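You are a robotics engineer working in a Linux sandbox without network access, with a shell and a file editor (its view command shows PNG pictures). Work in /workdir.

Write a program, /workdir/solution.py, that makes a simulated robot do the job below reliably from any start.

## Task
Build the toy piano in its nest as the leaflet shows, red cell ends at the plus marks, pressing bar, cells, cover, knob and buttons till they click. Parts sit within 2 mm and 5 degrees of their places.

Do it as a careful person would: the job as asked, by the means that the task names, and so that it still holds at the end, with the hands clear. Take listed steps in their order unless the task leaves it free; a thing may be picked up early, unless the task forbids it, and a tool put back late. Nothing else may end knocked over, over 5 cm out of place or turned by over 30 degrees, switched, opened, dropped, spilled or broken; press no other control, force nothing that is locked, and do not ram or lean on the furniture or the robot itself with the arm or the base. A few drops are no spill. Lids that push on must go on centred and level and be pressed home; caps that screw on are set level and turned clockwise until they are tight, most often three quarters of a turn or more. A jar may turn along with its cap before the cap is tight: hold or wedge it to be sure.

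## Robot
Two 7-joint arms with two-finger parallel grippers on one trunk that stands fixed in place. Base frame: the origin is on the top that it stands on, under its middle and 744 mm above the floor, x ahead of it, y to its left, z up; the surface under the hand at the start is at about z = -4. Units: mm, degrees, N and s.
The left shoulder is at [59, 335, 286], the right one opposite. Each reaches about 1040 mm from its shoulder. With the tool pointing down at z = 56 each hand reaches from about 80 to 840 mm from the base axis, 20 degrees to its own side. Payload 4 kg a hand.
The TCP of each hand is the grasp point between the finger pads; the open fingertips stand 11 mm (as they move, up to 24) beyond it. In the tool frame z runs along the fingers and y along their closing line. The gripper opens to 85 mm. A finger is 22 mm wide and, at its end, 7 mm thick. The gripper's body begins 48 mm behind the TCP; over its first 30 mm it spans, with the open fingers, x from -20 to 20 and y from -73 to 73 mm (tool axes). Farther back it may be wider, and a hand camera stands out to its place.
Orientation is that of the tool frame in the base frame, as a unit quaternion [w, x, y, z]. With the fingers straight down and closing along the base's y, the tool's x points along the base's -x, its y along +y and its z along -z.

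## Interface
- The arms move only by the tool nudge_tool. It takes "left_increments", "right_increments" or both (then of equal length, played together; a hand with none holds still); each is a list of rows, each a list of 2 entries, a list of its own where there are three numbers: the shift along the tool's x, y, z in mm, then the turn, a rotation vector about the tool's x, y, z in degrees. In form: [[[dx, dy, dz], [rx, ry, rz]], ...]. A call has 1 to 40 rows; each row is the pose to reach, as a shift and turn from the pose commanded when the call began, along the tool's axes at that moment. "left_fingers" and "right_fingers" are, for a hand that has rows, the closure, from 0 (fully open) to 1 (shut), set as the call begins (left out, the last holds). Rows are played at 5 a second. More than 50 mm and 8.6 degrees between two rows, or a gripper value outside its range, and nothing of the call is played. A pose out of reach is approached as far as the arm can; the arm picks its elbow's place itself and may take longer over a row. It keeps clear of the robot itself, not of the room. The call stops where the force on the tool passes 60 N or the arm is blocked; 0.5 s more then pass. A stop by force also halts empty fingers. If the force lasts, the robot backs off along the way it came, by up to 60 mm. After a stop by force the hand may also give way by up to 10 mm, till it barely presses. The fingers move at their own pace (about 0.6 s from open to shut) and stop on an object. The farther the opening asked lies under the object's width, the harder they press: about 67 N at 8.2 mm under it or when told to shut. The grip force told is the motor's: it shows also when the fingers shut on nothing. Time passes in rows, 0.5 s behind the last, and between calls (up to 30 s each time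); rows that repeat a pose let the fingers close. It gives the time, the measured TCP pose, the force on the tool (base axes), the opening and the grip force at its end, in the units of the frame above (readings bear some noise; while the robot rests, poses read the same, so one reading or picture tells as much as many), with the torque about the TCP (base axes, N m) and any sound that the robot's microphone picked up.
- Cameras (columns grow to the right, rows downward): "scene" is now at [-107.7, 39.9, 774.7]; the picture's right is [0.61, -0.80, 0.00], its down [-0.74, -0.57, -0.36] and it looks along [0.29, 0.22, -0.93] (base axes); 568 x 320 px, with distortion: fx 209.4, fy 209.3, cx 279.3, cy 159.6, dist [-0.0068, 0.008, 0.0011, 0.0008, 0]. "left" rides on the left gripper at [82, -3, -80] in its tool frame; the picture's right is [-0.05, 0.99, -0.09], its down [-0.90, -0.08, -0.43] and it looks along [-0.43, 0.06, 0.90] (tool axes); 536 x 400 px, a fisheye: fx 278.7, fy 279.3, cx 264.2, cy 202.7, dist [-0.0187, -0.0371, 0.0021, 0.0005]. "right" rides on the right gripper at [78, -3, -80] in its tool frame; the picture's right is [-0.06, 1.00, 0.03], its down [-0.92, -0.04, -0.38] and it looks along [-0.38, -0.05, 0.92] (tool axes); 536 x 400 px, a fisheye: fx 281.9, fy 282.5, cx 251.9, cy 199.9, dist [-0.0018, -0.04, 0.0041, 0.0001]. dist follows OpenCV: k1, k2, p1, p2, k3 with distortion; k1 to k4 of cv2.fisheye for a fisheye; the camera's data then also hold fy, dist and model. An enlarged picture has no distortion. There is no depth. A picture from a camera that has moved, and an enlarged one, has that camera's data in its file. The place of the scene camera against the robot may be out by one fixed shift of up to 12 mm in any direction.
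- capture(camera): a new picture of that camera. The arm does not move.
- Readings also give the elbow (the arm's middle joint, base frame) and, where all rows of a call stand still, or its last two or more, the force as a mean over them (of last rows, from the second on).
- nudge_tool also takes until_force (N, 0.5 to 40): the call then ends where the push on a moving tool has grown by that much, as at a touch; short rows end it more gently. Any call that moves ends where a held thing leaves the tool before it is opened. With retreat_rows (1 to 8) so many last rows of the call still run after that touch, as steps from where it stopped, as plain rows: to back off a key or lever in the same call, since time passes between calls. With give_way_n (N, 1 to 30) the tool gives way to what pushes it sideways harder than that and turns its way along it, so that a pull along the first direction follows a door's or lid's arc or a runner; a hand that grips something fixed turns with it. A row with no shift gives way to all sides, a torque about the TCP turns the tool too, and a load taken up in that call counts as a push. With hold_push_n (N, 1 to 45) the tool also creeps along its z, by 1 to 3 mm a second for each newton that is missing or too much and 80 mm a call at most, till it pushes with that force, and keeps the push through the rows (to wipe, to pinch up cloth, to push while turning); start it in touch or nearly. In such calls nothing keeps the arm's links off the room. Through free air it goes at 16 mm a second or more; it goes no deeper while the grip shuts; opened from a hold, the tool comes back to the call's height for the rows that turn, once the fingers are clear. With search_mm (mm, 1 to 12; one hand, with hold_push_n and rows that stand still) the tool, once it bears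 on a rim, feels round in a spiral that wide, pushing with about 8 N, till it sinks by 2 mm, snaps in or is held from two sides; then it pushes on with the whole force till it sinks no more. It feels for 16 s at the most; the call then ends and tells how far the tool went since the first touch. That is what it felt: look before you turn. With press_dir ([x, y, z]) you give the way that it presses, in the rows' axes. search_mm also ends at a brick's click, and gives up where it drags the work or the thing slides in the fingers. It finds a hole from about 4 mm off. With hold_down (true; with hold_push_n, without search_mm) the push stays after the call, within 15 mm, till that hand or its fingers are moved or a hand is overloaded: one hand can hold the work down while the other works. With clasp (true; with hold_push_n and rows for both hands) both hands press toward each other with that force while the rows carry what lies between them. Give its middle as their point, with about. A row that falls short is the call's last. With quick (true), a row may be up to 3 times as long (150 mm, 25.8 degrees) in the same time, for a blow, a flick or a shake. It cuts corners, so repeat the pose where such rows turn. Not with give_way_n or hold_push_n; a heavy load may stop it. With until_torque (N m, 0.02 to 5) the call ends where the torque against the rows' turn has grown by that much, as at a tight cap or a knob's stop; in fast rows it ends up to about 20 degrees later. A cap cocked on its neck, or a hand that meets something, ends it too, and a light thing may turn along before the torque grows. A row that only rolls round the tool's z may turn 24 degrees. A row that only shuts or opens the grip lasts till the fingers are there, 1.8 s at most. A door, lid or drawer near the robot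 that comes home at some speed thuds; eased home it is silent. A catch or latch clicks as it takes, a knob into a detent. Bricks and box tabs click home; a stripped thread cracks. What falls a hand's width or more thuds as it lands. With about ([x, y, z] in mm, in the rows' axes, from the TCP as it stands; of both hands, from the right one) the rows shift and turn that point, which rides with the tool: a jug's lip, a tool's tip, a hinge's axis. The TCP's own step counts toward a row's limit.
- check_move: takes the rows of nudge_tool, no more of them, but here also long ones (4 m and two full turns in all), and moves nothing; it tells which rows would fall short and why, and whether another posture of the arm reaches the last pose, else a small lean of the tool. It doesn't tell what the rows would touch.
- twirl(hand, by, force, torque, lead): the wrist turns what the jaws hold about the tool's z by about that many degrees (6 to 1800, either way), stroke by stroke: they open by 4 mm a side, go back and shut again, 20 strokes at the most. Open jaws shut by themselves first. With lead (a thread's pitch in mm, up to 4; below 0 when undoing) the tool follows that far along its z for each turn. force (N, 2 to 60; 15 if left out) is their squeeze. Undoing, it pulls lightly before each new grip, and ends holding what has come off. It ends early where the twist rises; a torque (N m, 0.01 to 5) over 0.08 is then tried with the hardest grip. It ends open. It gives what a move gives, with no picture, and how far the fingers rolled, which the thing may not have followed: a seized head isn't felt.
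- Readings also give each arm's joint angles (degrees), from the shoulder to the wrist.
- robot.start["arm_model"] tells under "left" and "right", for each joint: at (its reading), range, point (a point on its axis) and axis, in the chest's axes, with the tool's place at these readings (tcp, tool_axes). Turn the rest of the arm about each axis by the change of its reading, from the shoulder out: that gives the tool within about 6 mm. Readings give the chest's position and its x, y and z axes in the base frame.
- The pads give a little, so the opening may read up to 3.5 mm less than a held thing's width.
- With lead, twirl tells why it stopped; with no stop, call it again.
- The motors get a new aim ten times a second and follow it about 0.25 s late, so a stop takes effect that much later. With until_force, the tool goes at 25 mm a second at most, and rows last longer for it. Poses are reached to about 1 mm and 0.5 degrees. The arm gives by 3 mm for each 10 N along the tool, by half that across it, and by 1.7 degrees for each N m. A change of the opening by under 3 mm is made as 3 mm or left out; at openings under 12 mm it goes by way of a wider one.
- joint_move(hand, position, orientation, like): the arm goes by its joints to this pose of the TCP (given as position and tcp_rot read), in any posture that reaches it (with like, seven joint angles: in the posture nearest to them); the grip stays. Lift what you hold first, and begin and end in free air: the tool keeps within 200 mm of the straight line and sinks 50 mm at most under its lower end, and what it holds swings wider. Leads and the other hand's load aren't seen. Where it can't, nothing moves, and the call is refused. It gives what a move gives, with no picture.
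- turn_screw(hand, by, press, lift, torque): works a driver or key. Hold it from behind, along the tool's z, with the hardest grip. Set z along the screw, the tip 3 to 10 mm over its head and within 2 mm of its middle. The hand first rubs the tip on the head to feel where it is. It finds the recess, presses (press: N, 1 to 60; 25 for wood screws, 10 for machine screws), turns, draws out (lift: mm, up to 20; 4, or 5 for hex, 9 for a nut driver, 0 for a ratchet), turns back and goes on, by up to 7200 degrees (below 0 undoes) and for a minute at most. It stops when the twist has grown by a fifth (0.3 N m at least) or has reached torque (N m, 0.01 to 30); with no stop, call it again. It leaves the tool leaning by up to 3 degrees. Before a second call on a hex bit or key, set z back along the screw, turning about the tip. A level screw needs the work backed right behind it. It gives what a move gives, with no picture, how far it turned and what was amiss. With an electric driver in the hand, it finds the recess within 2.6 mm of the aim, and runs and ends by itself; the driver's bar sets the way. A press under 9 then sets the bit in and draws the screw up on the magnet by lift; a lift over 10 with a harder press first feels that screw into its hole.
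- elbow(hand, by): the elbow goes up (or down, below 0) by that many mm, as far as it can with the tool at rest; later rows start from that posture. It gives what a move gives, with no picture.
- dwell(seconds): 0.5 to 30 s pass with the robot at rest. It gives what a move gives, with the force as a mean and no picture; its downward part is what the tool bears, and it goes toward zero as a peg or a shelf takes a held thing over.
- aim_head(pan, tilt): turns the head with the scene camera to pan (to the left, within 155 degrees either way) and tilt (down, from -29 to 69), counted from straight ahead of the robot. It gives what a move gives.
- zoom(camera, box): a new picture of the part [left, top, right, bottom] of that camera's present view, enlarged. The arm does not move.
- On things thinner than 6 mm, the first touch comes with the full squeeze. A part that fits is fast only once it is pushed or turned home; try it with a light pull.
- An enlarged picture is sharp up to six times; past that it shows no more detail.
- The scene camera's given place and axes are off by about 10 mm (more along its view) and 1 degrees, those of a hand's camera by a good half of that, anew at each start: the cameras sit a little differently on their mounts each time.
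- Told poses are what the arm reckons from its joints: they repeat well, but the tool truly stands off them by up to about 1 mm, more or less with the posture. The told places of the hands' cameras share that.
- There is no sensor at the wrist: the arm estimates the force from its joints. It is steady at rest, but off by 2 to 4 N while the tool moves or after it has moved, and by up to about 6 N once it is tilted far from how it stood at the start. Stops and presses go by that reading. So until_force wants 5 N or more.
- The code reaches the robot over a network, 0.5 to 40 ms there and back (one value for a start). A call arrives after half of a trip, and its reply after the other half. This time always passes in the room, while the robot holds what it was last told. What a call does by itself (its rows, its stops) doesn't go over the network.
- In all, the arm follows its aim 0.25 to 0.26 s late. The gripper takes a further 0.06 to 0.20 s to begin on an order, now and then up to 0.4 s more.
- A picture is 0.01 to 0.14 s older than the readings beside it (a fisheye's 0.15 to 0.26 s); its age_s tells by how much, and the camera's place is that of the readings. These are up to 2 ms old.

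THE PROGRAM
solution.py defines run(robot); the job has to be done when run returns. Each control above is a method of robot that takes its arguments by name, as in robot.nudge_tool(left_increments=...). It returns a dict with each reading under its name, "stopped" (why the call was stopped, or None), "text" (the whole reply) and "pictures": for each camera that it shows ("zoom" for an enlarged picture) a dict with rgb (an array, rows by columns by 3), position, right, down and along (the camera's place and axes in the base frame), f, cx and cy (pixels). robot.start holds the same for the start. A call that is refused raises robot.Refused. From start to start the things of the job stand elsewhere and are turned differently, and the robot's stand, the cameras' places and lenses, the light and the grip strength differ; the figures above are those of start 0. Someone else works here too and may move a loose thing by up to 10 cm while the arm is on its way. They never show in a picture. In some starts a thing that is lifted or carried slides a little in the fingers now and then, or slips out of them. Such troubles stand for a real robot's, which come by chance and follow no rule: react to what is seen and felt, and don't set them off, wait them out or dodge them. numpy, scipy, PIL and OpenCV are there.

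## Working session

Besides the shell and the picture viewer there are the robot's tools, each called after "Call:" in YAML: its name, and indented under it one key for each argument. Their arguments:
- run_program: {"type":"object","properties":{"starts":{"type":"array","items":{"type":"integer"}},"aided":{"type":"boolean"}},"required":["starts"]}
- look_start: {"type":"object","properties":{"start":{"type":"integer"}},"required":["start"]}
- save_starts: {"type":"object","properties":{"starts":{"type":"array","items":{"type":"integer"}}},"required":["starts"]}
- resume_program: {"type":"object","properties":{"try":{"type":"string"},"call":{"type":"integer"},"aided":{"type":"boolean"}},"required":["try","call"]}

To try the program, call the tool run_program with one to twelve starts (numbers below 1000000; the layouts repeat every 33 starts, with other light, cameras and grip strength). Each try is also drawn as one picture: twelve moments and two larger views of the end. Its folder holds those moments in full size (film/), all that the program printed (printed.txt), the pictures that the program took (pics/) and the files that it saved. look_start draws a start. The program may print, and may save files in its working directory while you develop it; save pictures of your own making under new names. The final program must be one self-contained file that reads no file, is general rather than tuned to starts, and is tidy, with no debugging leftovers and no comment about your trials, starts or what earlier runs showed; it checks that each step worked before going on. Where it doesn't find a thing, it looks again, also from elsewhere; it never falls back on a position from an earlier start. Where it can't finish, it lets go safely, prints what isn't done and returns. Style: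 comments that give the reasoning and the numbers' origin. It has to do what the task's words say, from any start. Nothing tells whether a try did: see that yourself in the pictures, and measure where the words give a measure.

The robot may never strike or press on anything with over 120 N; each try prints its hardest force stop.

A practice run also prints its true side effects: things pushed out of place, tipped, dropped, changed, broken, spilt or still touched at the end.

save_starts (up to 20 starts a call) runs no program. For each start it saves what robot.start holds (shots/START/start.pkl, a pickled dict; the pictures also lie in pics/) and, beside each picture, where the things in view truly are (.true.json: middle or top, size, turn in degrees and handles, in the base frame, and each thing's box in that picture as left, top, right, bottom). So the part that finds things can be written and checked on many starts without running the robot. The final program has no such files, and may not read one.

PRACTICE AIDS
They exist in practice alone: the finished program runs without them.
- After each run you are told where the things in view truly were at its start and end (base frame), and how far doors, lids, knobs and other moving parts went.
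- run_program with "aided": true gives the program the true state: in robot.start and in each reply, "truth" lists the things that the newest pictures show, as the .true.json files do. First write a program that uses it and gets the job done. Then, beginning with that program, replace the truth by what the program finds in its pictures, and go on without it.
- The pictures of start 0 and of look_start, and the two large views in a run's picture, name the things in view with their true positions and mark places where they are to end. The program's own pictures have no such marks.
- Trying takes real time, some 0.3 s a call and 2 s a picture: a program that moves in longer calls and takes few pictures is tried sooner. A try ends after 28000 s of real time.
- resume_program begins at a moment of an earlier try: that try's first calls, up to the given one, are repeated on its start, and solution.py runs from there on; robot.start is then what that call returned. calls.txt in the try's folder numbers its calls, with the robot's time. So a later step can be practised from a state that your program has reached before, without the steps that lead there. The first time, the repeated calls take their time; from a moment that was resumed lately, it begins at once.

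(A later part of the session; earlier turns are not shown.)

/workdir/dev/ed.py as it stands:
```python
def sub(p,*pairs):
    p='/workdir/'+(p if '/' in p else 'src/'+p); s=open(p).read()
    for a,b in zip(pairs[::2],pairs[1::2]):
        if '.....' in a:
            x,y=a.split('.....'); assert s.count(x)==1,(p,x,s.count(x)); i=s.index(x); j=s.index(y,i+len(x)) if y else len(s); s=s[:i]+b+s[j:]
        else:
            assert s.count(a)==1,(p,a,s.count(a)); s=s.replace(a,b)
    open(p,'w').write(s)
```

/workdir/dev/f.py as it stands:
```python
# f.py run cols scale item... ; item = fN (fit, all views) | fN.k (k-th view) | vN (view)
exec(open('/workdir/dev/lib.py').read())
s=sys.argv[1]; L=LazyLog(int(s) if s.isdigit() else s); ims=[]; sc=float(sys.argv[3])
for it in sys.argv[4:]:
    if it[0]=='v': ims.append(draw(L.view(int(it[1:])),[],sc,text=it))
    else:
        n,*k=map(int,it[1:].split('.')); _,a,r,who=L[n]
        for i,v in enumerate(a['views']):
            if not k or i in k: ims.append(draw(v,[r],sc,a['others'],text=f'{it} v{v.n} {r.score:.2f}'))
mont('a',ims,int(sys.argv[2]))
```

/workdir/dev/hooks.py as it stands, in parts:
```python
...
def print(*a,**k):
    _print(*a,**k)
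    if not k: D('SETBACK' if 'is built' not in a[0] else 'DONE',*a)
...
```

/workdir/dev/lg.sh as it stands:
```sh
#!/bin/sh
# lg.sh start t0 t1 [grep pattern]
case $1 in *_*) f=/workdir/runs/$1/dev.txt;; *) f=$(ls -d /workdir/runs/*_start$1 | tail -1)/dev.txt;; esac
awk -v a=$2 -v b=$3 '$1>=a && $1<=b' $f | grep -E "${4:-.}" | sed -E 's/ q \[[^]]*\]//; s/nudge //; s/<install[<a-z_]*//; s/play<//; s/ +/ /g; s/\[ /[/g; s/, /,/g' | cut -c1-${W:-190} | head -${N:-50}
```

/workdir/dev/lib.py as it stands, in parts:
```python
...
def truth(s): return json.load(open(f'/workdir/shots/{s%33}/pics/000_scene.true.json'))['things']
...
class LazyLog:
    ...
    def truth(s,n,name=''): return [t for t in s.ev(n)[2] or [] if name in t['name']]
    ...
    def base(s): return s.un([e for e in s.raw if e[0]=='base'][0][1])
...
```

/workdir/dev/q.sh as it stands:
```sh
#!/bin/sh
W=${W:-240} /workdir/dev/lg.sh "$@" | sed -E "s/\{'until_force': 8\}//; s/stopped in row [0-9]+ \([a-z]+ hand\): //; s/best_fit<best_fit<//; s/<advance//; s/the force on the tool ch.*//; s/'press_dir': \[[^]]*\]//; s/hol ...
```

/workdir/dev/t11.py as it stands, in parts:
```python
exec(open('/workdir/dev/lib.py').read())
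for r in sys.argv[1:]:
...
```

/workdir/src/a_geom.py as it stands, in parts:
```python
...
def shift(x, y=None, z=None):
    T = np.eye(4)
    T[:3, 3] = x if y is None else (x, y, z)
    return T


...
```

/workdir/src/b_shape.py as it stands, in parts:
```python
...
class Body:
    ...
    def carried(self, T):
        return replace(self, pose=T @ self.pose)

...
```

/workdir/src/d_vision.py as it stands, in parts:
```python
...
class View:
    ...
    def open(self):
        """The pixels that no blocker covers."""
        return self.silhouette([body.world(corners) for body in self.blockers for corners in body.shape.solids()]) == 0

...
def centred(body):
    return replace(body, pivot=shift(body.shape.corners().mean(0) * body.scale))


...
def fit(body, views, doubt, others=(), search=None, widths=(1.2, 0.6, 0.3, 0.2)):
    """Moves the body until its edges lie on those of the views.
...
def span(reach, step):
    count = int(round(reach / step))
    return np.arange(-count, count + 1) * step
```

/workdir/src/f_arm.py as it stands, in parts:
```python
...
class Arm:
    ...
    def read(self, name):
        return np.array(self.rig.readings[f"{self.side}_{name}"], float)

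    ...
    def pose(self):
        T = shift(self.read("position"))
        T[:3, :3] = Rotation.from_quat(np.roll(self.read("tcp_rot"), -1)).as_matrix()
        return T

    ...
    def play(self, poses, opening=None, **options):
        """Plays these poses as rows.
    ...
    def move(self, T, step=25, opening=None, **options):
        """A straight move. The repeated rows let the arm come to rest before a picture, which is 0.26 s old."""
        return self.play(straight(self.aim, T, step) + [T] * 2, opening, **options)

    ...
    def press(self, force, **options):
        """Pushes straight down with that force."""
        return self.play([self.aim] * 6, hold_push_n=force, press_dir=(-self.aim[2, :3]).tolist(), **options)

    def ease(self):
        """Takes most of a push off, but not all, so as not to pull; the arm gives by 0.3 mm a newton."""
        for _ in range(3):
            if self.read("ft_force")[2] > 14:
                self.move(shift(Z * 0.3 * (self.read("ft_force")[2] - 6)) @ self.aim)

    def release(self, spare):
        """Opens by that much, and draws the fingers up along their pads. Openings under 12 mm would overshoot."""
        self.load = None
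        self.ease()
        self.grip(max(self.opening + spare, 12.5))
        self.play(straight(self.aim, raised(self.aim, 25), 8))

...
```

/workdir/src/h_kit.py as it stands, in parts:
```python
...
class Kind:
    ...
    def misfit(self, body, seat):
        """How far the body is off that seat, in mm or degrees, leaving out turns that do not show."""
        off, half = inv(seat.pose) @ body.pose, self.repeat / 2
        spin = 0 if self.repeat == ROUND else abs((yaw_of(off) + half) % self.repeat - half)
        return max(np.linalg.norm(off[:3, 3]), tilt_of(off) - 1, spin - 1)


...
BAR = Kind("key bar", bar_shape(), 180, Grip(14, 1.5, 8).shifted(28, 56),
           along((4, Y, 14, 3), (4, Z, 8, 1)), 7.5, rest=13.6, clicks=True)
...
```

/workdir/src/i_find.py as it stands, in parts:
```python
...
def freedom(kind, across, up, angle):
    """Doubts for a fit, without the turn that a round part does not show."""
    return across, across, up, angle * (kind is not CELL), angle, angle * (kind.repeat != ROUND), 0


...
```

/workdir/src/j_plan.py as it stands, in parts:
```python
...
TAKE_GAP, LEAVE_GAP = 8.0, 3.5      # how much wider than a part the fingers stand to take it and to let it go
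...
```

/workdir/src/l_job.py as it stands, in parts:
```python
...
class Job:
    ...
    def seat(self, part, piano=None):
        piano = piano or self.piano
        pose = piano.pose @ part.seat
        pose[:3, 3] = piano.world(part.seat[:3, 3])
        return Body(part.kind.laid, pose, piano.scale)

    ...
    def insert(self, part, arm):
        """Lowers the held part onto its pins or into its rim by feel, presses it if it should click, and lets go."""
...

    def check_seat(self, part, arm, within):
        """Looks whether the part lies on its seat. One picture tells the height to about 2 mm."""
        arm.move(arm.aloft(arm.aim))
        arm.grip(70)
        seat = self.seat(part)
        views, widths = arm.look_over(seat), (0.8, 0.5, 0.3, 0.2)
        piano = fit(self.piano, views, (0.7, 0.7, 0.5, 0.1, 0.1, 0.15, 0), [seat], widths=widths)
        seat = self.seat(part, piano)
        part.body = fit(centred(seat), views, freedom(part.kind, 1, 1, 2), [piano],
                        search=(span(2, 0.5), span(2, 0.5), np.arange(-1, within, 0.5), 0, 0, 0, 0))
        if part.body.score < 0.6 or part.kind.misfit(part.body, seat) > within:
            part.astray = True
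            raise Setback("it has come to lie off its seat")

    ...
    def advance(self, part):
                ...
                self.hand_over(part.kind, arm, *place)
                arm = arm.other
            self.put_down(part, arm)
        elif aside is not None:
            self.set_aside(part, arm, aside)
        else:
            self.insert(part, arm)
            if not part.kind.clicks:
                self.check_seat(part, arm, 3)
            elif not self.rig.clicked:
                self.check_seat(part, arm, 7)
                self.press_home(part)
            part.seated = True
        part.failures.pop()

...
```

View /workdir/v/a.png

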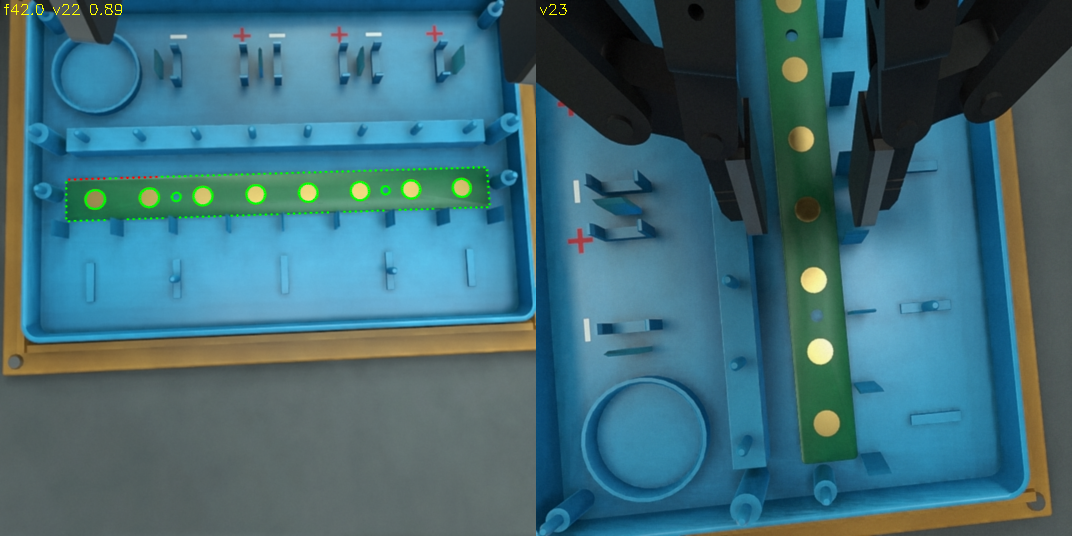

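```bash
cd /workdir && grep -E "TRY|PLAN|SETBACK|FALLEN" runs/024_start49/dev.txt | grep -E "blue key|speaker|red button|green button" | grep -v TRY | sed -E 's/ +/ /g' | cut -c1-150; echo;  grep -E "TRY|PLAN|SETBACK|FALLEN" runs/024_start40/dev.txt | grep "key bar"| sed -E 's/ +/ /g' | cut -c1-170; grep -E "TRY|PLAN|SETBACK|FALLEN" runs/024_start17/dev.txt | grep "cell 2"| sed -E 's/ +/ /g' | cut -c1-170
```

```text
 428.9 PLAN blue key [174.49 905.65 3.54] tilt 2 left Grip [ 0 -22] 8.1 270 0 71 ('ASIDE', array([314.01, 36.35, -4.69]))
 438.0 SETBACK blue key: the fingers met something beside it
 443.0 PLAN blue key [174.33 905.56 5.21] tilt 2 left Grip [ 0 -72] 25.8 270 0 154 ('ASIDE', array([314.01, 36.35, -4.69]))
 452.8 SETBACK blue key: the fingers met something beside it
 457.8 PLAN blue key [174.86 905.9 3.38] tilt 2 left Grip [ 0 -22] 8.1 90 10 195 ('ASIDE', array([396.35, -70.99, -4.69]))
 472.2 SETBACK blue key: the fingers met something beside it
 482.3 PLAN blue key [174.41 905.64 5.26] tilt 1 left Grip [ 0 -22] 8.1 270 20 288 
 492.4 SETBACK blue key: the fingers met something beside it
 502.6 PLAN blue key [175.14 905.85 5.86] tilt 1 left Grip [ 0 -72] 25.8 270 10 246 ('ASIDE', array([314.01, 36.35, -4.69]))
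 517.2 SETBACK blue key: the fingers met something beside it
 532.6 FALLEN #206 blue key [100, 99, 98] sc 0.89 n 975 [174.99 906.16 4.91] up [-0.01 0. 1. ] cpu 4 [([175.0, 905.0, 5.0], 0)]
 532.6 PLAN blue key [174.99 906.16 4.91] tilt 1 left Pinch [ 0 -55 7] 25.8 -90 20 7 
 555.2 SETBACK blue key: the fingers closed to 28.0 mm with 60 N on a part 24.5 mm wide
 568.9 FALLEN #214 blue key [104, 103, 102] sc 0.86 n 981 [175.37 904.83 5.1 ] up [-0.01 0. 1. ] cpu 4 [([175.0, 904.0, 5.0], 0)]
 568.9 PLAN blue key [175.37 904.83 5.1 ] tilt 1 left Pinch [ 0 -75 7] 25.8 -90 0 169 
 632.3 FALLEN #222 blue key [108, 107, 106] sc 0.89 n 1013 [334.81 1.65 2.65] up [-0.01 -0. 1. ] cpu 4 [([334.0, 2.0, 1.0], 0)]
 632.3 PLAN blue key [334.81 1.65 2.65] tilt 0 right Grip [ 0 -22] 8.1 90 0 9 
1028.7 PLAN speaker [444.56 7.79 2.16] tilt 12 left Grip [0 0] 39.6 0 10 20 
1040.5 SETBACK speaker: the fingers met something beside it
1046.3 PLAN speaker [444.54 7.52 0.07] tilt 12 left Grip [0 0] 39.6 0 -10 38 
1052.2 SETBACK speaker: it does not lie as it was seen
1058.0 PLAN speaker [446.02 8.35 2.67] tilt 5 left Grip [0 0] 39.6 0 20 49 
1314.6 PLAN red button [405.8 221.98 8.11] tilt 3 right Grip [0 0] 17.9 0 20 20 
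1379.0 SETBACK red button: it does not click
1406.0 FALLEN #453 red button [215, 214, 213] sc 0.97 n 537 [198.72 431.16 51.44] up [-0. 0.03 1. ] cpu 7 []
1406.0 PLAN red button [198.72 431.16 51.44] tilt 2 right Pinch [0. 0. 7.] 17.9 90 20 10 
1481.6 FALLEN #461 red button [219, 218, 217] sc 0.94 n 598 [284.41 0.23 0.87] up [0.01 0. 1. ] cpu 6 []
1481.6 PLAN red button [284.41 0.23 0.87] tilt 0 left Grip [0 0] 17.9 0 20 43 
1610.0 PLAN green button [422.29 142.02 8.06] tilt 3 right Grip [0 0] 17.9 0 10 5 
1659.7 SETBACK green button: it does not click
1683.8 FALLEN #511 green button [241, 240, 239] sc 0.98 n 556 [216.5 358.26 51.36] up [-0. -0.01 1. ] cpu 6 []
1683.8 PLAN green button [216.5 358.26 51.36] tilt 0 right Grip [0 0] 17.9 0 20 36 

 522.4 TRY ck320 key bar 
 528.7 PLAN key bar [577.45 155.94 7.99] tilt 2 left Grip [28 0] 14 0 0 30 
 578.9 SETBACK key bar: it does not click
 578.9 TRY ck359 key bar astray
 593.5 FALLEN #258 key bar [132, 131, 130] sc 0.85 n 1176 [367.12 191.92 33.19] up [-0.03 -0. 1. ] cpu 4 [([367.0, 192.0, 33.0], 2)]
 593.5 PLAN key bar [367.12 191.92 33.19] tilt 2 right Grip [28 0] 14 0 0 36 
 760.9 TRY ck426 cell 2 
 768.0 PLAN cell 2 [ 469.18 -542.4 6.69] tilt 0 right Grip [0 0] 14.3 0 0 36 
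 776.5 SETBACK cell 2: the fingers met something beside it
 779.0 TRY ck436 cell 2 
 786.0 PLAN cell 2 [ 468.99 -542.05 6.28] tilt 1 right Grip [20 0] 14.3 0 0 48 ('ASIDE', array([360.61, 25. , 2.14]))
 818.8 TRY ck452 cell 2 
 838.5 PLAN cell 2 [360.8 22.39 5.03] tilt 0 left Grip [0 0] 14.3 0 0 4 
```

```bash
cd /workdir && N=200 W=150 dev/q.sh 024_start49 1330 1380 'fit|feel|press|release' | sed 's/<press_home//'; echo; N=200 W=150 dev/q.sh 024_start49 1640 1660 'fit|feel|press|release'| sed 's/<press_home//'; echo;  N=200 W=150 dev/q.sh 024_start49 1705 1770 'fit|feel|press|release'| sed 's/<press_home//'
```

```text
1332.5 fit#441 measure [208,209] sc 0.98 n 336 d [-0.21 -0.99 -0.03] [-2.77 1.31 1.11] s 0.949
1332.5 fit#442 measure<insert [208,209] sc 0.84 n 931 d [-1.12 0.05 0.08] [-0.15 -0.01 -0.23] s 0.949
1334.5 c716 r move<feel<insert 6  p [198.2,428.4,84.4] F [1.0,2.9,1.3] o 17.2 51.5 
1334.5 fit#445 measure [210,211] sc 0.98 n 336 d [-0.17 0.23 -0.03] [-0.54 0.4 0.24] s 0.949
1334.5 fit#446 measure<insert [210,211] sc 0.80 n 837 d [-0.96 0.29 0.14] [-0.11 -0.03 -0.29] s 0.949
1337.9 c720 r move<feel<insert 7  p [198.3,428.6,75.2] F [0.3,1.4,4.4] o 17.2 52.1 
1339.6 c721 r press<insert 6 {'': 20,} p [198.4,429.0,74.2] F [-0.7,-6.8,19.3] o 17.2 51.8 
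1345.8 c722 r press<insert 6 {'': 45,} p [197.8,429.2,72.7] F [-0.2,-14.2,37.7] o 16.8 50.9 {'right 
1346.8 c723 r move<ease<release 3 p [197.9,429.3,72.8] F [0.1,-8.7,28.0] o 16.8 50.9 
1348.0 c724 r move<ease<release 3 p [197.9,429.4,72.9] F [0.5,-4.3,20.2] o 16.8 50.7 
1349.1 c725 r move<ease<release 3 p [197.9,429.4,73.0] F [0.9,-1.7,15.9] o 16.8 50.8 
1350.8 c726 r grip<release<insert 3 p [197.7,429.2,73.1] F [1.0,2.0,1.4] o 20.4 0.1 
1352.1 c727 r release<insert 4 p [195.7,429.1,84.8] F [2.3,3.0,1.2] o 20.4 0.0 
1354.7 fit#448 check_seat [212] sc 0.73 n 169 d [-0.36 -0.37 -0.47] [0.03 -0. 0.03] s 0.949
1354.7 fit#449 check_seat [212] sc 0.99 n 213 d [-0.72 0.38 1.53] [-0.26 1.34 0. ] s 0.949
1357.4 c731 r fly<travel 7 p [199.8,432.5,94.9] F [1.1,2.6,-1.2] o 0.0 47.6 
1366.6 c733 joint r fly<travel 0 p [199.5,432.3,154.2] F [0.4,1.5,1.3] o 0.0 48.5 
1369.2 c735 r move<feel 3  p [199.1,432.5,92.1] F [1.6,1.8,0.4] o 0.0 48.3 
1371.5 c736 r move<feel 9  p [199.4,433.8,84.0] F [1.1,0.7,6.8] o 0.0 49.8 
1373.2 c737 r press 6 {'': 30,} p [200.1,438.9,82.8] F [0.7,-1.9,28.1] o 0.0 49.7 
1375.4 c738 r press 6 {'': 45,} p [200.4,445.9,67.8] F [0.5,1.6,3.1] o 0.0 49.7 STOP stop
1377.3 c739 r move 7 p [200.5,446.4,67.7] F [0.2,0.9,5.7] o 0.0 49.9 
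1379.0 c740 r move 6 p [200.3,445.8,89.9] F [1.2,2.4,0.4] o 0.0 47.7 

1640.0 c866 r move<ease<release 3 p [216.9,357.6,72.8] F [-1.2,-2.5,14.5] o 16.8 48.8 
1642.0 c867 r grip<release<insert 3 p [216.9,357.4,72.8] F [-0.5,1.1,1.3] o 20.4 0.0 
1643.3 c868 r release<insert 4 p [215.9,356.2,86.7] F [0.3,2.6,1.5] o 20.4 0.0 
1646.1 fit#506 check_seat [238] sc 0.73 n 211 d [0.07 0.08 -0.49] [0.01 0.02 -0.05] s 0.949
1646.1 fit#507 check_seat [238] sc 0.99 n 213 d [-1.58 0.76 2.19] [-0.18 -0.07 0. ] s 0.949
1649.0 c872 r fly<travel 7 p [218.3,362.3,94.6] F [-0.3,2.2,-0.2] o 0.0 48.6 
1650.0 c873 r move<feel 3  p [218.4,362.2,90.5] F [-0.3,1.7,-0.3] o 0.0 48.7 
1652.2 c874 r move<feel 8  p [219.0,362.5,82.2] F [-0.2,1.8,5.6] o 0.0 50.3 
1653.9 c875 r press 6 {'': 30,} p [219.3,365.5,81.5] F [-1.8,-5.1,29.7] o 0.0 49.6 
1655.6 c876 r press 6 {'': 45,} p [219.9,368.7,80.8] F [-1.6,-6.3,44.5] o 0.0 49.5 
1658.0 c877 r move 7 p [220.0,370.0,82.7] F [-0.7,1.6,5.1] o 0.0 47.8 STOP the arm was blocked; the 
1659.7 c878 r move 6 p [220.4,370.2,105.5] F [-0.9,1.7,0.3] o 0.0 48.1 

1711.1 c893 r move<feel<take 7  p [217.5,355.4,98.7] F [0.4,3.3,1.6] o 24.8 0.1 
1711.1 fit#513 take [241,240,239,242] sc 0.87 n 745 d [0. 0.01 0.02] [-0. -0. 0.] s 0.949
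1711.1 fit#514 take [241,240,239,242] sc 0.88 n 766 d [-0.07 0.03 -0. ] [0.13 0.32 0. ] s 0.949
1711.1 fit#515 take [242] sc 0.99 n 194 d [0.64 0.42 -0.03] [-0.04 -0.25 -0. ] s 0.949
1712.8 c895 r move<feel<take 5  p [218.0,354.4,87.1] F [1.4,2.2,0.4] o 24.8 0.1 
1714.5 c896 r move<feel<take 6  p [217.5,355.1,76.1] F [0.4,1.3,0.4] o 24.8 0.1 
1719.8 fit#518 measure [243,244] sc 0.98 n 312 d [-0.19 -0.44 -0.91] [0.28 -0.6 -0.2 ] s 0.949
1719.8 fit#519 measure<insert [243,244] sc 0.79 n 1154 d [-0.96 1.08 -0.26] [-0.11 -0.13 0.13] s 0.949
1721.8 c902 r move<feel<insert 6  p [216.8,355.1,84.2] F [1.4,3.1,-0.3] o 16.8 50.5 
1721.8 fit#522 measure [245,246] sc 0.99 n 312 d [0.41 0.18 -0.08] [0.03 0.08 0. ] s 0.949
1721.8 fit#523 measure<insert [245,246] sc 0.60 n 1022 d [-0.75 0.24 -0.01] [-0. -0.02 0.28] s 0.949
1725.2 c906 r move<feel<insert 7  p [216.3,355.0,76.3] F [2.2,3.5,5.3] o 16.8 50.3 
1726.9 c907 r press<insert 6 {'': 20,} p [216.7,355.4,76.0] F [0.4,-5.6,20.8] o 16.8 50.6 
1728.6 c908 r press<insert 6 {'': 45,} p [217.1,356.9,73.0] F [-1.9,-17.2,44.4] o 16.8 50.2 
1729.7 c909 r move<ease<release 3 p [217.1,356.9,73.1] F [-0.3,-9.2,30.2] o 16.8 50.7 
1730.8 c910 r move<ease<release 3 p [217.2,357.0,73.2] F [0.8,-4.0,20.9] o 16.8 50.3 
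1731.9 c911 r move<ease<release 3 p [217.2,357.0,73.3] F [1.4,-1.1,15.7] o 16.8 50.2 
1733.8 c912 r grip<release<insert 3 p [217.2,357.2,73.0] F [1.0,2.3,1.1] o 20.4 0.0 
1735.2 c913 r release<insert 4 p [215.7,354.6,87.0] F [-0.6,1.4,1.5] o 20.4 0.1 
1738.0 fit#525 check_seat [247] sc 0.83 n 167 d [-0.46 0.16 -0.73] [0.06 0.04 -0.02] s 0.949
1738.0 fit#526 check_seat [247] sc 0.98 n 175 d [-0.39 0.5 1.84] [-0.19 -0.8 -0. ] s 0.949
1741.2 c917 r fly<travel 9 p [217.7,362.5,94.7] F [0.3,4.0,0.0] o 0.0 45.1 
1742.3 c918 r move<feel 3  p [217.0,361.9,90.6] F [0.3,3.3,0.4] o 0.0 44.6 
1744.6 c919 r move<feel 9  p [217.4,362.4,82.2] F [-0.9,1.4,6.7] o 0.0 49.7 
1746.3 c920 r press 6 {'': 30,} p [218.1,364.7,81.5] F [-1.5,-6.6,29.2] o 0.0 49.3 
1748.0 c921 r press 6 {'': 45,} p [218.8,367.0,80.5] F [-3.8,-9.2,44.6] o 0.0 49.5 {'heard':
1749.1 c922 r move<ease 3 p [218.8,367.0,80.6] F [-2.2,-2.4,31.0] o 0.0 49.6 
1750.2 c923 r move<ease 3 p [218.7,366.8,80.7] F [-0.9,1.0,21.2] o 0.0 49.7 
1751.3 c924 r move<ease 3 p [218.7,366.8,80.8] F [-1.1,1.9,16.6] o 0.0 49.7 
1753.0 c925 r move 6 p [217.5,362.9,90.9] F [-1.0,2.6,-0.3] o 0.0 45.2 
```

```bash
cd /workdir && cat runs/01[678]_*/dev.txt runs/024_*/dev.txt | grep -E "heard.*(snap|click)" | sed -E "s/.* nudge . ([a-z_<]+) [0-9]+ (\{'hold_push_n': [0-9]+|\{'until|\{'search|).*/\1 \2/" | sort | uniq -c; grep -h "c722 " runs/024_start49/dev.txt | cut -c150-500; grep -h "c738 " runs/024_start49/dev.txt | cut -c150-600; N=200 W=150 dev/q.sh 024_start40 540 580 'fit|feel|press|release' | sed 's/<press_home//'
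```

```text
     23 move<feel<insert {'until
      2 press<insert<advance {'hold_push_n': 10
    146 press<insert<advance {'hold_push_n': 20
     57 press<insert<advance {'hold_push_n': 45
     14 press<press_home<advance {'hold_push_n': 30
     19 press<press_home<advance {'hold_push_n': 45
6.8 50.9 q [68, 99, -136, 49, 140, 97, -14]  {'right hand out of reach, approached as far as the arm can': "row 4 (row 4: the arm would meet the robot's body; short by 0.0 mm and 0.0 degrees)"}
.0 49.7 q [77, 64, -2, 48, -3, 45, 14] STOP stopped in row 6 (right hand): the arm was blocked; the commanded pose is now the measured one {'stopped in row 6 (right hand)': 'the arm was blocked; the commanded pose is now the measured one'}
 545.9 fit#244 measure [122,123,124] sc 0.97 n 416 d [-0.17 -0.05 0.16] [-0.1 -0.33 -0.01] s 0.945
 545.9 fit#245 measure<insert [122,123,124] sc 0.85 n 2863 d [-1.23 0.48 -0.33] [0.02 -0.1 -0.05] s 0.945
 548.2 c335 l move<feel<insert 6  p [360.4,167.8,62.4] F [-0.7,-0.6,1.8] o 13.3 73.9 
 548.2 fit#249 measure [125,126,127] sc 0.94 n 468 d [-0.68 -0.07 -2.24] [-0.01 1.54 0.09] s 0.945
 548.2 fit#250 measure<insert [125,126,127] sc 0.83 n 2742 d [-1.55 0.58 -0.3 ] [-0.06 0. -0.02] s 0.945
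 552.1 c340 l move<feel<insert 8  p [360.6,167.6,56.3] F [-1.3,-0.7,7.3] o 13.3 74.7 
 553.8 c341 l press<insert 6 {'': 20,} p [360.6,167.5,54.0] F [-2.8,1.0,20.2] o 13.3 74.4 
 555.5 c342 l press<insert 6 {'': 45,} p [360.6,167.6,53.9] F [-7.2,3.9,45.5] o 13.3 74.7 
 556.6 c343 l move<ease<release 3 p [360.7,167.3,53.9] F [-1.4,1.2,15.1] o 13.3 74.2 
 557.7 c344 l move<ease<release 3 p [360.3,167.5,53.9] F [-0.1,-1.6,8.7] o 13.3 74.7 
 559.5 c345 l grip<release<insert 3 p [360.3,167.5,54.1] F [-0.2,-0.5,1.5] o 16.9 0.1 
 560.8 c346 l release<insert 4 p [359.9,168.0,75.5] F [-1.1,-0.6,0.7] o 16.9 0.2 
 563.4 fit#253 check_seat [128,129] sc 0.84 n 2739 d [-1.25 0.35 0.19] [-0.16 -0.1 -0. ] s 0.945
 563.4 fit#254 check_seat [128,129] sc 0.95 n 412 d [0.1 0.86 2.42] [0.15 1.29 -0.52] s 0.945
 566.5 c351 l fly<travel 7 p [366.4,193.2,71.0] F [-0.8,0.0,2.4] o 0.0 71.2 
 567.6 c352 l move<feel 3  p [366.2,193.1,67.9] F [-1.0,-1.3,3.7] o 0.0 70.7 
 569.7 c353 l move<feel 9  p [366.9,193.3,60.9] F [-2.0,-1.1,4.0] o 0.0 78.5 STOP the force
 571.4 c354 l press 6 {'': 30,} p [367.3,193.1,60.3] F [-7.1,1.0,29.5] o 0.0 79.0 
 573.1 c355 l press 6 {'': 45,} p [367.3,192.9,60.1] F [-10.1,1.8,44.4] o 0.0 78.2 
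 575.0 c356 l move 7 p [367.3,192.9,60.1] F [-11.0,2.3,49.4] o 0.0 78.7 
 576.1 c357 l move<ease 3 p [367.4,193.1,60.4] F [-5.5,1.3,19.4] o 0.0 78.6 
 577.2 c358 l move<ease 3 p [367.4,193.2,60.6] F [-3.6,0.7,9.5] o 0.0 78.3 
 578.9 c359 l move 6 p [367.5,193.2,82.7] F [-0.5,0.7,0.7] o 0.0 70.7 
```

```bash
cd /workdir && cat > /tmp/e.py <<'E'
import sys; sys.path.insert(0,'/workdir/dev')
from ed import sub
sub('f_arm.py','''    def press(self, force, **options):.....    def ease''','''    def press(self, force, aside=0 * X, **options):
        """Pushes straight down with that force, and moves the aim that far aside meanwhile."""
        poses = [shift(aside * min(row / 3, 1)) @ self.aim for row in range(1, 7)]
        return self.play(poses, hold_push_n=force, press_dir=(-self.aim[2, :3]).tolist(), **options)

    def press_till_click(self, most):
        """Pushes harder step by step, with that many newtons at most, and then lightly again.

        A stretched arm bends under the load, and would drive the tool up to 9 mm aside, which cocks
        the part or slides off it. So each step takes back the drift and the side force (0.2 mm a
        newton) that the last one left, and leads by what the next one is likely to bring.
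        """
        start, rest = self.pose, self.read("ft_force")
        lead = total = 0 * X
        for force in (15, 25, 35, 45):
            if not self.rig.clicked and force < most + 8:
                drift = ((self.pose - start)[:3, 3] - 0.2 * (self.read("ft_force") - rest)) * (1, 1, 0)
                if np.linalg.norm(drift) > 6:
                    break
                lead, total = lead + drift / 2, total + lead + 1.5 * drift
                self.press(min(force, most), -drift - lead)
        if not self.rig.clicked and most > 45 and self.read("ft_force")[2] > 40:
            # The stiffest catches take 42 N, and the force read may be 4 N off: 2 mm more give some 5 N more.
            self.move(shift(Z * -2) @ self.aim, 0.5)
        if self.read("ft_force")[2] > 14:
            self.press(8, total)

''')
sub('l_job.py','''        # Pushed harder than they squeeze, the pads would slide down the part......        arm.release(LEAVE_GAP)''','''        if kind.clicks:
            # Pushed harder than they squeeze, the pads would slide down the part.
            with suppress(Setback):
                arm.press_till_click(min(float(arm.read("grip_force")) + 6, 45))
''','''        for force in (30, 45):.....        arm.ease()''','''        arm.press_till_click(50)
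''','''    def check_seat(self, part, arm, within):
        """Looks whether the part lies on its seat. One picture tells the height to about 2 mm."""''','''    def check_seat(self, part, arm, proud):
        """Looks whether the part lies on its seat, or up to that far above it. One picture tells the height to 2 mm."""''',
'''        part.body = fit(centred(seat), views, freedom(part.kind, 1, 1, 2), [piano],.....            part.astray = True''','''        refit = partial(best_fit, BAR) if part.kind is BAR else fit
        part.body = refit(centred(seat), views, freedom(part.kind, 1, 1, 2), [piano],
                          search=(span(2, 0.5), span(2, 0.5), np.arange(-1, proud + 3, 0.5), 0, 0, 0, 0))
        height = np.clip((part.body.pose - seat.pose)[2, 3], 0, proud)
        if part.body.score < 0.6 or part.kind.misfit(part.body, seat.carried(shift(Z * height))) > 3 + proud / 4:
''','self.check_seat(part, arm, 3)','self.check_seat(part, arm, 0)','self.check_seat(part, arm, 7)','self.check_seat(part, arm, 4)')
E
python /tmp/e.py; grep -n "if kind.clicks:" -B3 -A6 src/l_job.py; cat runs/01[678]_*/dev.txt runs/024_*/dev.txt | grep -B3 "fly<travel<press_home" | grep "fit#.*check_seat" | awk '{ if ($0 ~ / n [0-9]+ /) print }' | sed -E 's/ +/ /g; s/check_seat<advance<install//' | cut -c1-110 | awk 'NR%2==0' | head -50
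```

```text
 569.0 fit#254  [127, 128] sc 0.94 n 404 d [ 1.44 -1.15 3.29] [ 0.47 -0.73 -0.33] s 0.943
1040.8 fit#393  [191] sc 0.99 n 301 d [ 0. -0.13 1.19] [ 0.13 -0.24 -0. ] s 0.966
 677.8 fit#254  [128, 129] sc 0.98 n 416 d [-0.41 0.11 0.98] [-0.23 0.05 -0.14] s 1.018
1015.0 fit#372  [179] sc 0.93 n 214 d [0.83 0.88 1.27] [ 0.18 -1.95 -0. ] s 1.018
1065.0 fit#389  [186] sc 0.94 n 214 d [1.57 0.75 0.72] [-0.06 -1.47 0. ] s 1.018
1113.6 fit#406  [193] sc 0.98 n 213 d [0.46 0.78 0.4 ] [-0.32 1.11 -0. ] s 1.018
 600.1 fit#259  [131, 132] sc 0.76 n 410 d [1.88 1.95 2.46] [-0.79 -0.53 0.2 ] s 0.934
1021.9 fit#384  [185] sc 0.96 n 208 d [0.08 1.34 1.28] [ 0.28 -0.79 -0. ] s 1.006
1072.7 fit#401  [192] sc 0.98 n 215 d [0.41 1.63 1.64] [-0.07 0.11 0. ] s 1.006
 870.8 fit#369  [178] sc 0.97 n 214 d [0.54 1.05 1.59] [ 0.02 -1. -0. ] s 0.999
 919.2 fit#386  [185] sc 0.96 n 215 d [1.18 0.96 1.32] [ 0.03 -0.26 0. ] s 0.999
 966.2 fit#403  [192] sc 0.93 n 214 d [1.33 0.98 1.42] [ 0.07 -0.2 0. ] s 0.999
 563.4 fit#254  [128, 129] sc 0.95 n 412 d [0.1 0.86 2.42] [ 0.15 1.29 -0.52] s 0.945
1354.7 fit#449  [212] sc 0.99 n 213 d [-0.72 0.38 1.53] [-0.26 1.34 0. ] s 0.949
1546.8 fit#476  [225] sc 0.99 n 203 d [-0.47 0.08 2.09] [ 0.34 0.41 -0. ] s 0.949
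1646.1 fit#507  [238] sc 0.99 n 213 d [-1.58 0.76 2.19] [-0.18 -0.07 0. ] s 0.949
1738.0 fit#526  [247] sc 0.98 n 175 d [-0.39 0.5 1.84] [-0.19 -0.8 -0. ] s 0.949Traceback (most recent call last):
  File "/tmp/e.py", line 31, in <module>
    sub('l_job.py','''        # Pushed harder than they squeeze, the pads would slide down the part......        arm.release(LEAVE_GAP)''','''        if kind.clicks:
    ~~~^^^^^^^^^^^^^^^^^^^^^^^^^^^^^^^^^^^^^^^^^^^^^^^^^^^^^^^^^^^^^^^^^^^^^^^^^^^^^^^^^^^^^^^^^^^^^^^^^^^^^^^^^^^^^^^^^^^^^^^^^^^^^^^^^^^^^^^^^^^^^^^^^^^^^^^^^^^^^^
                # Pushed harder than they squeeze, the pads would slide down the part.
                ^^^^^^^^^^^^^^^^^^^^^^^^^^^^^^^^^^^^^^^^^^^^^^^^^^^^^^^^^^^^^^^^^^^^^^
    ...<10 lines>...
            if part.body.score < 0.6 or part.kind.misfit(part.body, seat.carried(shift(Z * height))) > 3 + proud / 4:
            ^^^^^^^^^^^^^^^^^^^^^^^^^^^^^^^^^^^^^^^^^^^^^^^^^^^^^^^^^^^^^^^^^^^^^^^^^^^^^^^^^^^^^^^^^^^^^^^^^^^^^^^^^
    ''','self.check_seat(part, arm, 3)','self.check_seat(part, arm, 0)','self.check_seat(part, arm, 7)','self.check_seat(part, arm, 4)')
    ^^^^^^^^^^^^^^^^^^^^^^^^^^^^^^^^^^^^^^^^^^^^^^^^^^^^^^^^^^^^^^^^^^^^^^^^^^^^^^^^^^^^^^^^^^^^^^^^^^^^^^^^^^^^^^^^^^^^^^^^^^^^^^^^^^^^
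  File "/workdir/dev/ed.py", line 5, in sub
    x,y=a.split('.....'); assert s.count(x)==1,(p,x,s.count(x)); i=s.index(x); j=s.index(y,i+len(x)) if y else len(s); s=s[:i]+b+s[j:]
                                                                                 ~~~~~~~^^^^^^^^^^^^
ValueError: substring not found
```

```bash
cd /workdir && python - <<'E'
s=open('/tmp/e.py').read()
i=s.index("sub('f_arm.py'"); j=s.index("sub('l_job.py'")
s=s[:i]+s[j:].replace("slide down the part......","slide down the part.....")
open('/tmp/e.py','w').write(s)
E
python /tmp/e.py; grep -n "if kind.clicks:" -B3 -A6 src/l_job.py; grep TRY runs/024_start49/dev.txt | grep -E "button|speaker"; N=200 W=150 dev/q.sh 024_start49 425 453 'fit|view|feel'; N=200 W=150 dev/q.sh 024_start49 1025 1053 'fit|view|feel|spot'
```

```text
240-            arm.feel(shift(Z * (target(kind.entry + 4) - arm.aim)[2, 3]) @ arm.aim)
241-        else:
242-            raise Setback("it jams above its seat")
243:        if kind.clicks:
244-            # Pushed harder than they squeeze, the pads would slide down the part.
245-            with suppress(Setback):
246-                arm.press_till_click(min(float(arm.read("grip_force")) + 6, 45))
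247-        arm.release(LEAVE_GAP)
248-
249-    def check_seat(self, part, arm, proud):
1007.7 TRY ck528 speaker 
1043.3 TRY ck541 speaker 
1054.8 TRY ck548 speaker 
1310.6 TRY ck702 red button 
1381.8 TRY ck742 red button astray
1456.5 TRY ck768 red button astray
1557.7 TRY ck816 yellow button 
1606.0 TRY ck843 green button 
1659.7 TRY ck878 green button astray
 428.9 view 88 left look_from<inspect
 428.9 fit#174 inspect [88] sc 0.93 n 274 d [0.01 0.03 -0.29] [0.01 -0.09 0. ] s 0.949
 434.7 c249 l move<feel<take 7  p [192.1,916.1,50.8] F [2.4,-1.9,0.5] o 15.6 0.0 
 434.7 view 89 left take
 434.7 fit#176 take [88,89] sc 0.88 n 567 d [-0.01 -0.19 1.94] [0. -0. -0.] s 0.949
 434.7 fit#177 take [88,89] sc 0.91 n 570 d [0.16 -0.01 -0.29] [-1.13 -0.93 -0.02] s 0.949
 434.7 fit#178 take [89] sc 0.88 n 295 d [0.01 0.09 -0.06] [-0.07 -0.05 -0.02] s 0.949
 436.1 c251 l move<feel<take 4  p [192.4,917.1,42.1] F [1.0,-1.1,-0.2] o 15.6 0.0 
 438.0 c252 l move<feel<take 7  p [192.6,917.9,30.6] F [0.7,-1.7,4.5] o 15.6 0.1 
 443.0 view 90 left look_from<inspect
 443.0 fit#180 inspect [90] sc 0.93 n 275 d [0.05 -0.26 0.28] [-1.58 -0.26 -0.02] s 0.949
 449.2 c258 l move<feel<take 6  p [153.6,890.0,53.0] F [-0.7,-0.8,1.1] o 32.8 0.0 
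 449.2 view 91 left take
 449.2 fit#182 take [90,91] sc 0.91 n 570 d [0.15 -0.01 0.82] [-0. 0. -0.] s 0.949
 449.2 fit#183 take [90,91] sc 0.91 n 575 d [0.18 0.04 0.08] [0.38 -0.82 -0.06] s 0.949
 449.2 fit#184 take [91] sc 0.94 n 297 d [0.1 -0.03 0.02] [-0.02 0.02 -0.04] s 0.949
 450.8 c260 l move<feel<take 5  p [153.4,890.1,42.2] F [-0.6,-0.9,1.6] o 32.8 0.2 
 452.8 c261 l move<feel<take 7  p [153.0,890.7,29.5] F [0.3,-1.9,4.0] o 32.8 0.9 
1028.7 view 159 left look_from<inspect
1028.7 spot 159 speaker 0.57[445 9] 0.99[445 8]
1028.7 spot 159 speaker 0.58[445 9]
1028.7 fit#325 inspect [159] sc 0.98 n 124 d [-0.35 -0.33 -1.97] [-2.93 1.84 0. ] s 0.949
1034.8 c536 l move<feel<take 8  p [446.4,13.9,47.1] F [0.2,-0.9,0.9] o 45.2 0.0 
1034.8 view 160 left take
1034.8 fit#327 take [159,160] sc 0.73 n 356 d [0.19 0.65 -2.32] [0. -0. -0.] s 0.949
1034.8 fit#328 take [159,160] sc 0.80 n 330 d [-1.52 0.51 1.34] [1.17 11.7 0. ] s 0.949
1034.8 fit#329 take [160] sc 0.60 n 159 d [-0.45 0.57 0.1 ] [0. 0.17 -0. ] s 0.949
1038.8 c538 l move<feel<take 17  p [450.4,12.8,35.5] F [3.4,-0.2,0.4] o 45.2 0.0 
1040.5 c539 l move<feel<take 6  p [449.9,12.4,26.9] F [0.0,-1.1,5.5] o 45.6 0.7 
1046.3 view 161 left look_from<inspect
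1046.3 spot 161 speaker 0.50[445 9] 0.99[444 8]
1046.3 spot 161 cell 1 0.36[394 49]
1046.3 spot 161 speaker 0.51[445 9]
1046.3 fit#331 inspect [161] sc 0.98 n 136 d [0.75 -0.38 -1. ] [-2.6 -4.21 -0. ] s 0.949
1052.2 c545 l move<feel<take 8  p [447.6,13.3,44.6] F [2.3,0.0,0.5] o 45.2 0.2 
1052.2 view 162 left take
1052.2 fit#333 take [161,162] sc 0.65 n 356 d [0.11 0.6 -0.65] [0. 0. -0.] s 0.949
1052.2 fit#334 take [161,162] sc 0.61 n 355 d [-1.06 0.61 -0.2 ] [2.66 4.88 0. ] s 0.949
1052.2 fit#335 take [162] sc 0.46 n 201 d [-0.07 0.05 -0.01] [0.02 0.02 -0. ] s 0.949
```

```bash
cd /workdir && python dev/f.py 024_start49 3 0.7 f177 f184 f325 f328.1 f335; python - <<'E'
exec(open('/workdir/dev/lib.py').read())
L=LazyLog('024_start49')
print(L.truth(89,'blue'),L.truth(160,'speaker'), L.base.pose[:3,3])
E
```

```text
[{'name': 'blue piano key', 'centre': [175.0, 905.0, 5.0], 'size': [25.0, 96.0, 13.0], 'yaw': -55.0, 'tilt': 0, 'foot_top_z': [-1.0, 12.0]}] [{'name': 'large speaker', 'centre': [445.0, 10.0, 5.0], 'size': [38.0, 37.0, 12.0], 'yaw': 54.0, 'tilt': 14, 'foot_top_z': [-7.0, 17.0]}] [220.49 396.4    4.86]
```

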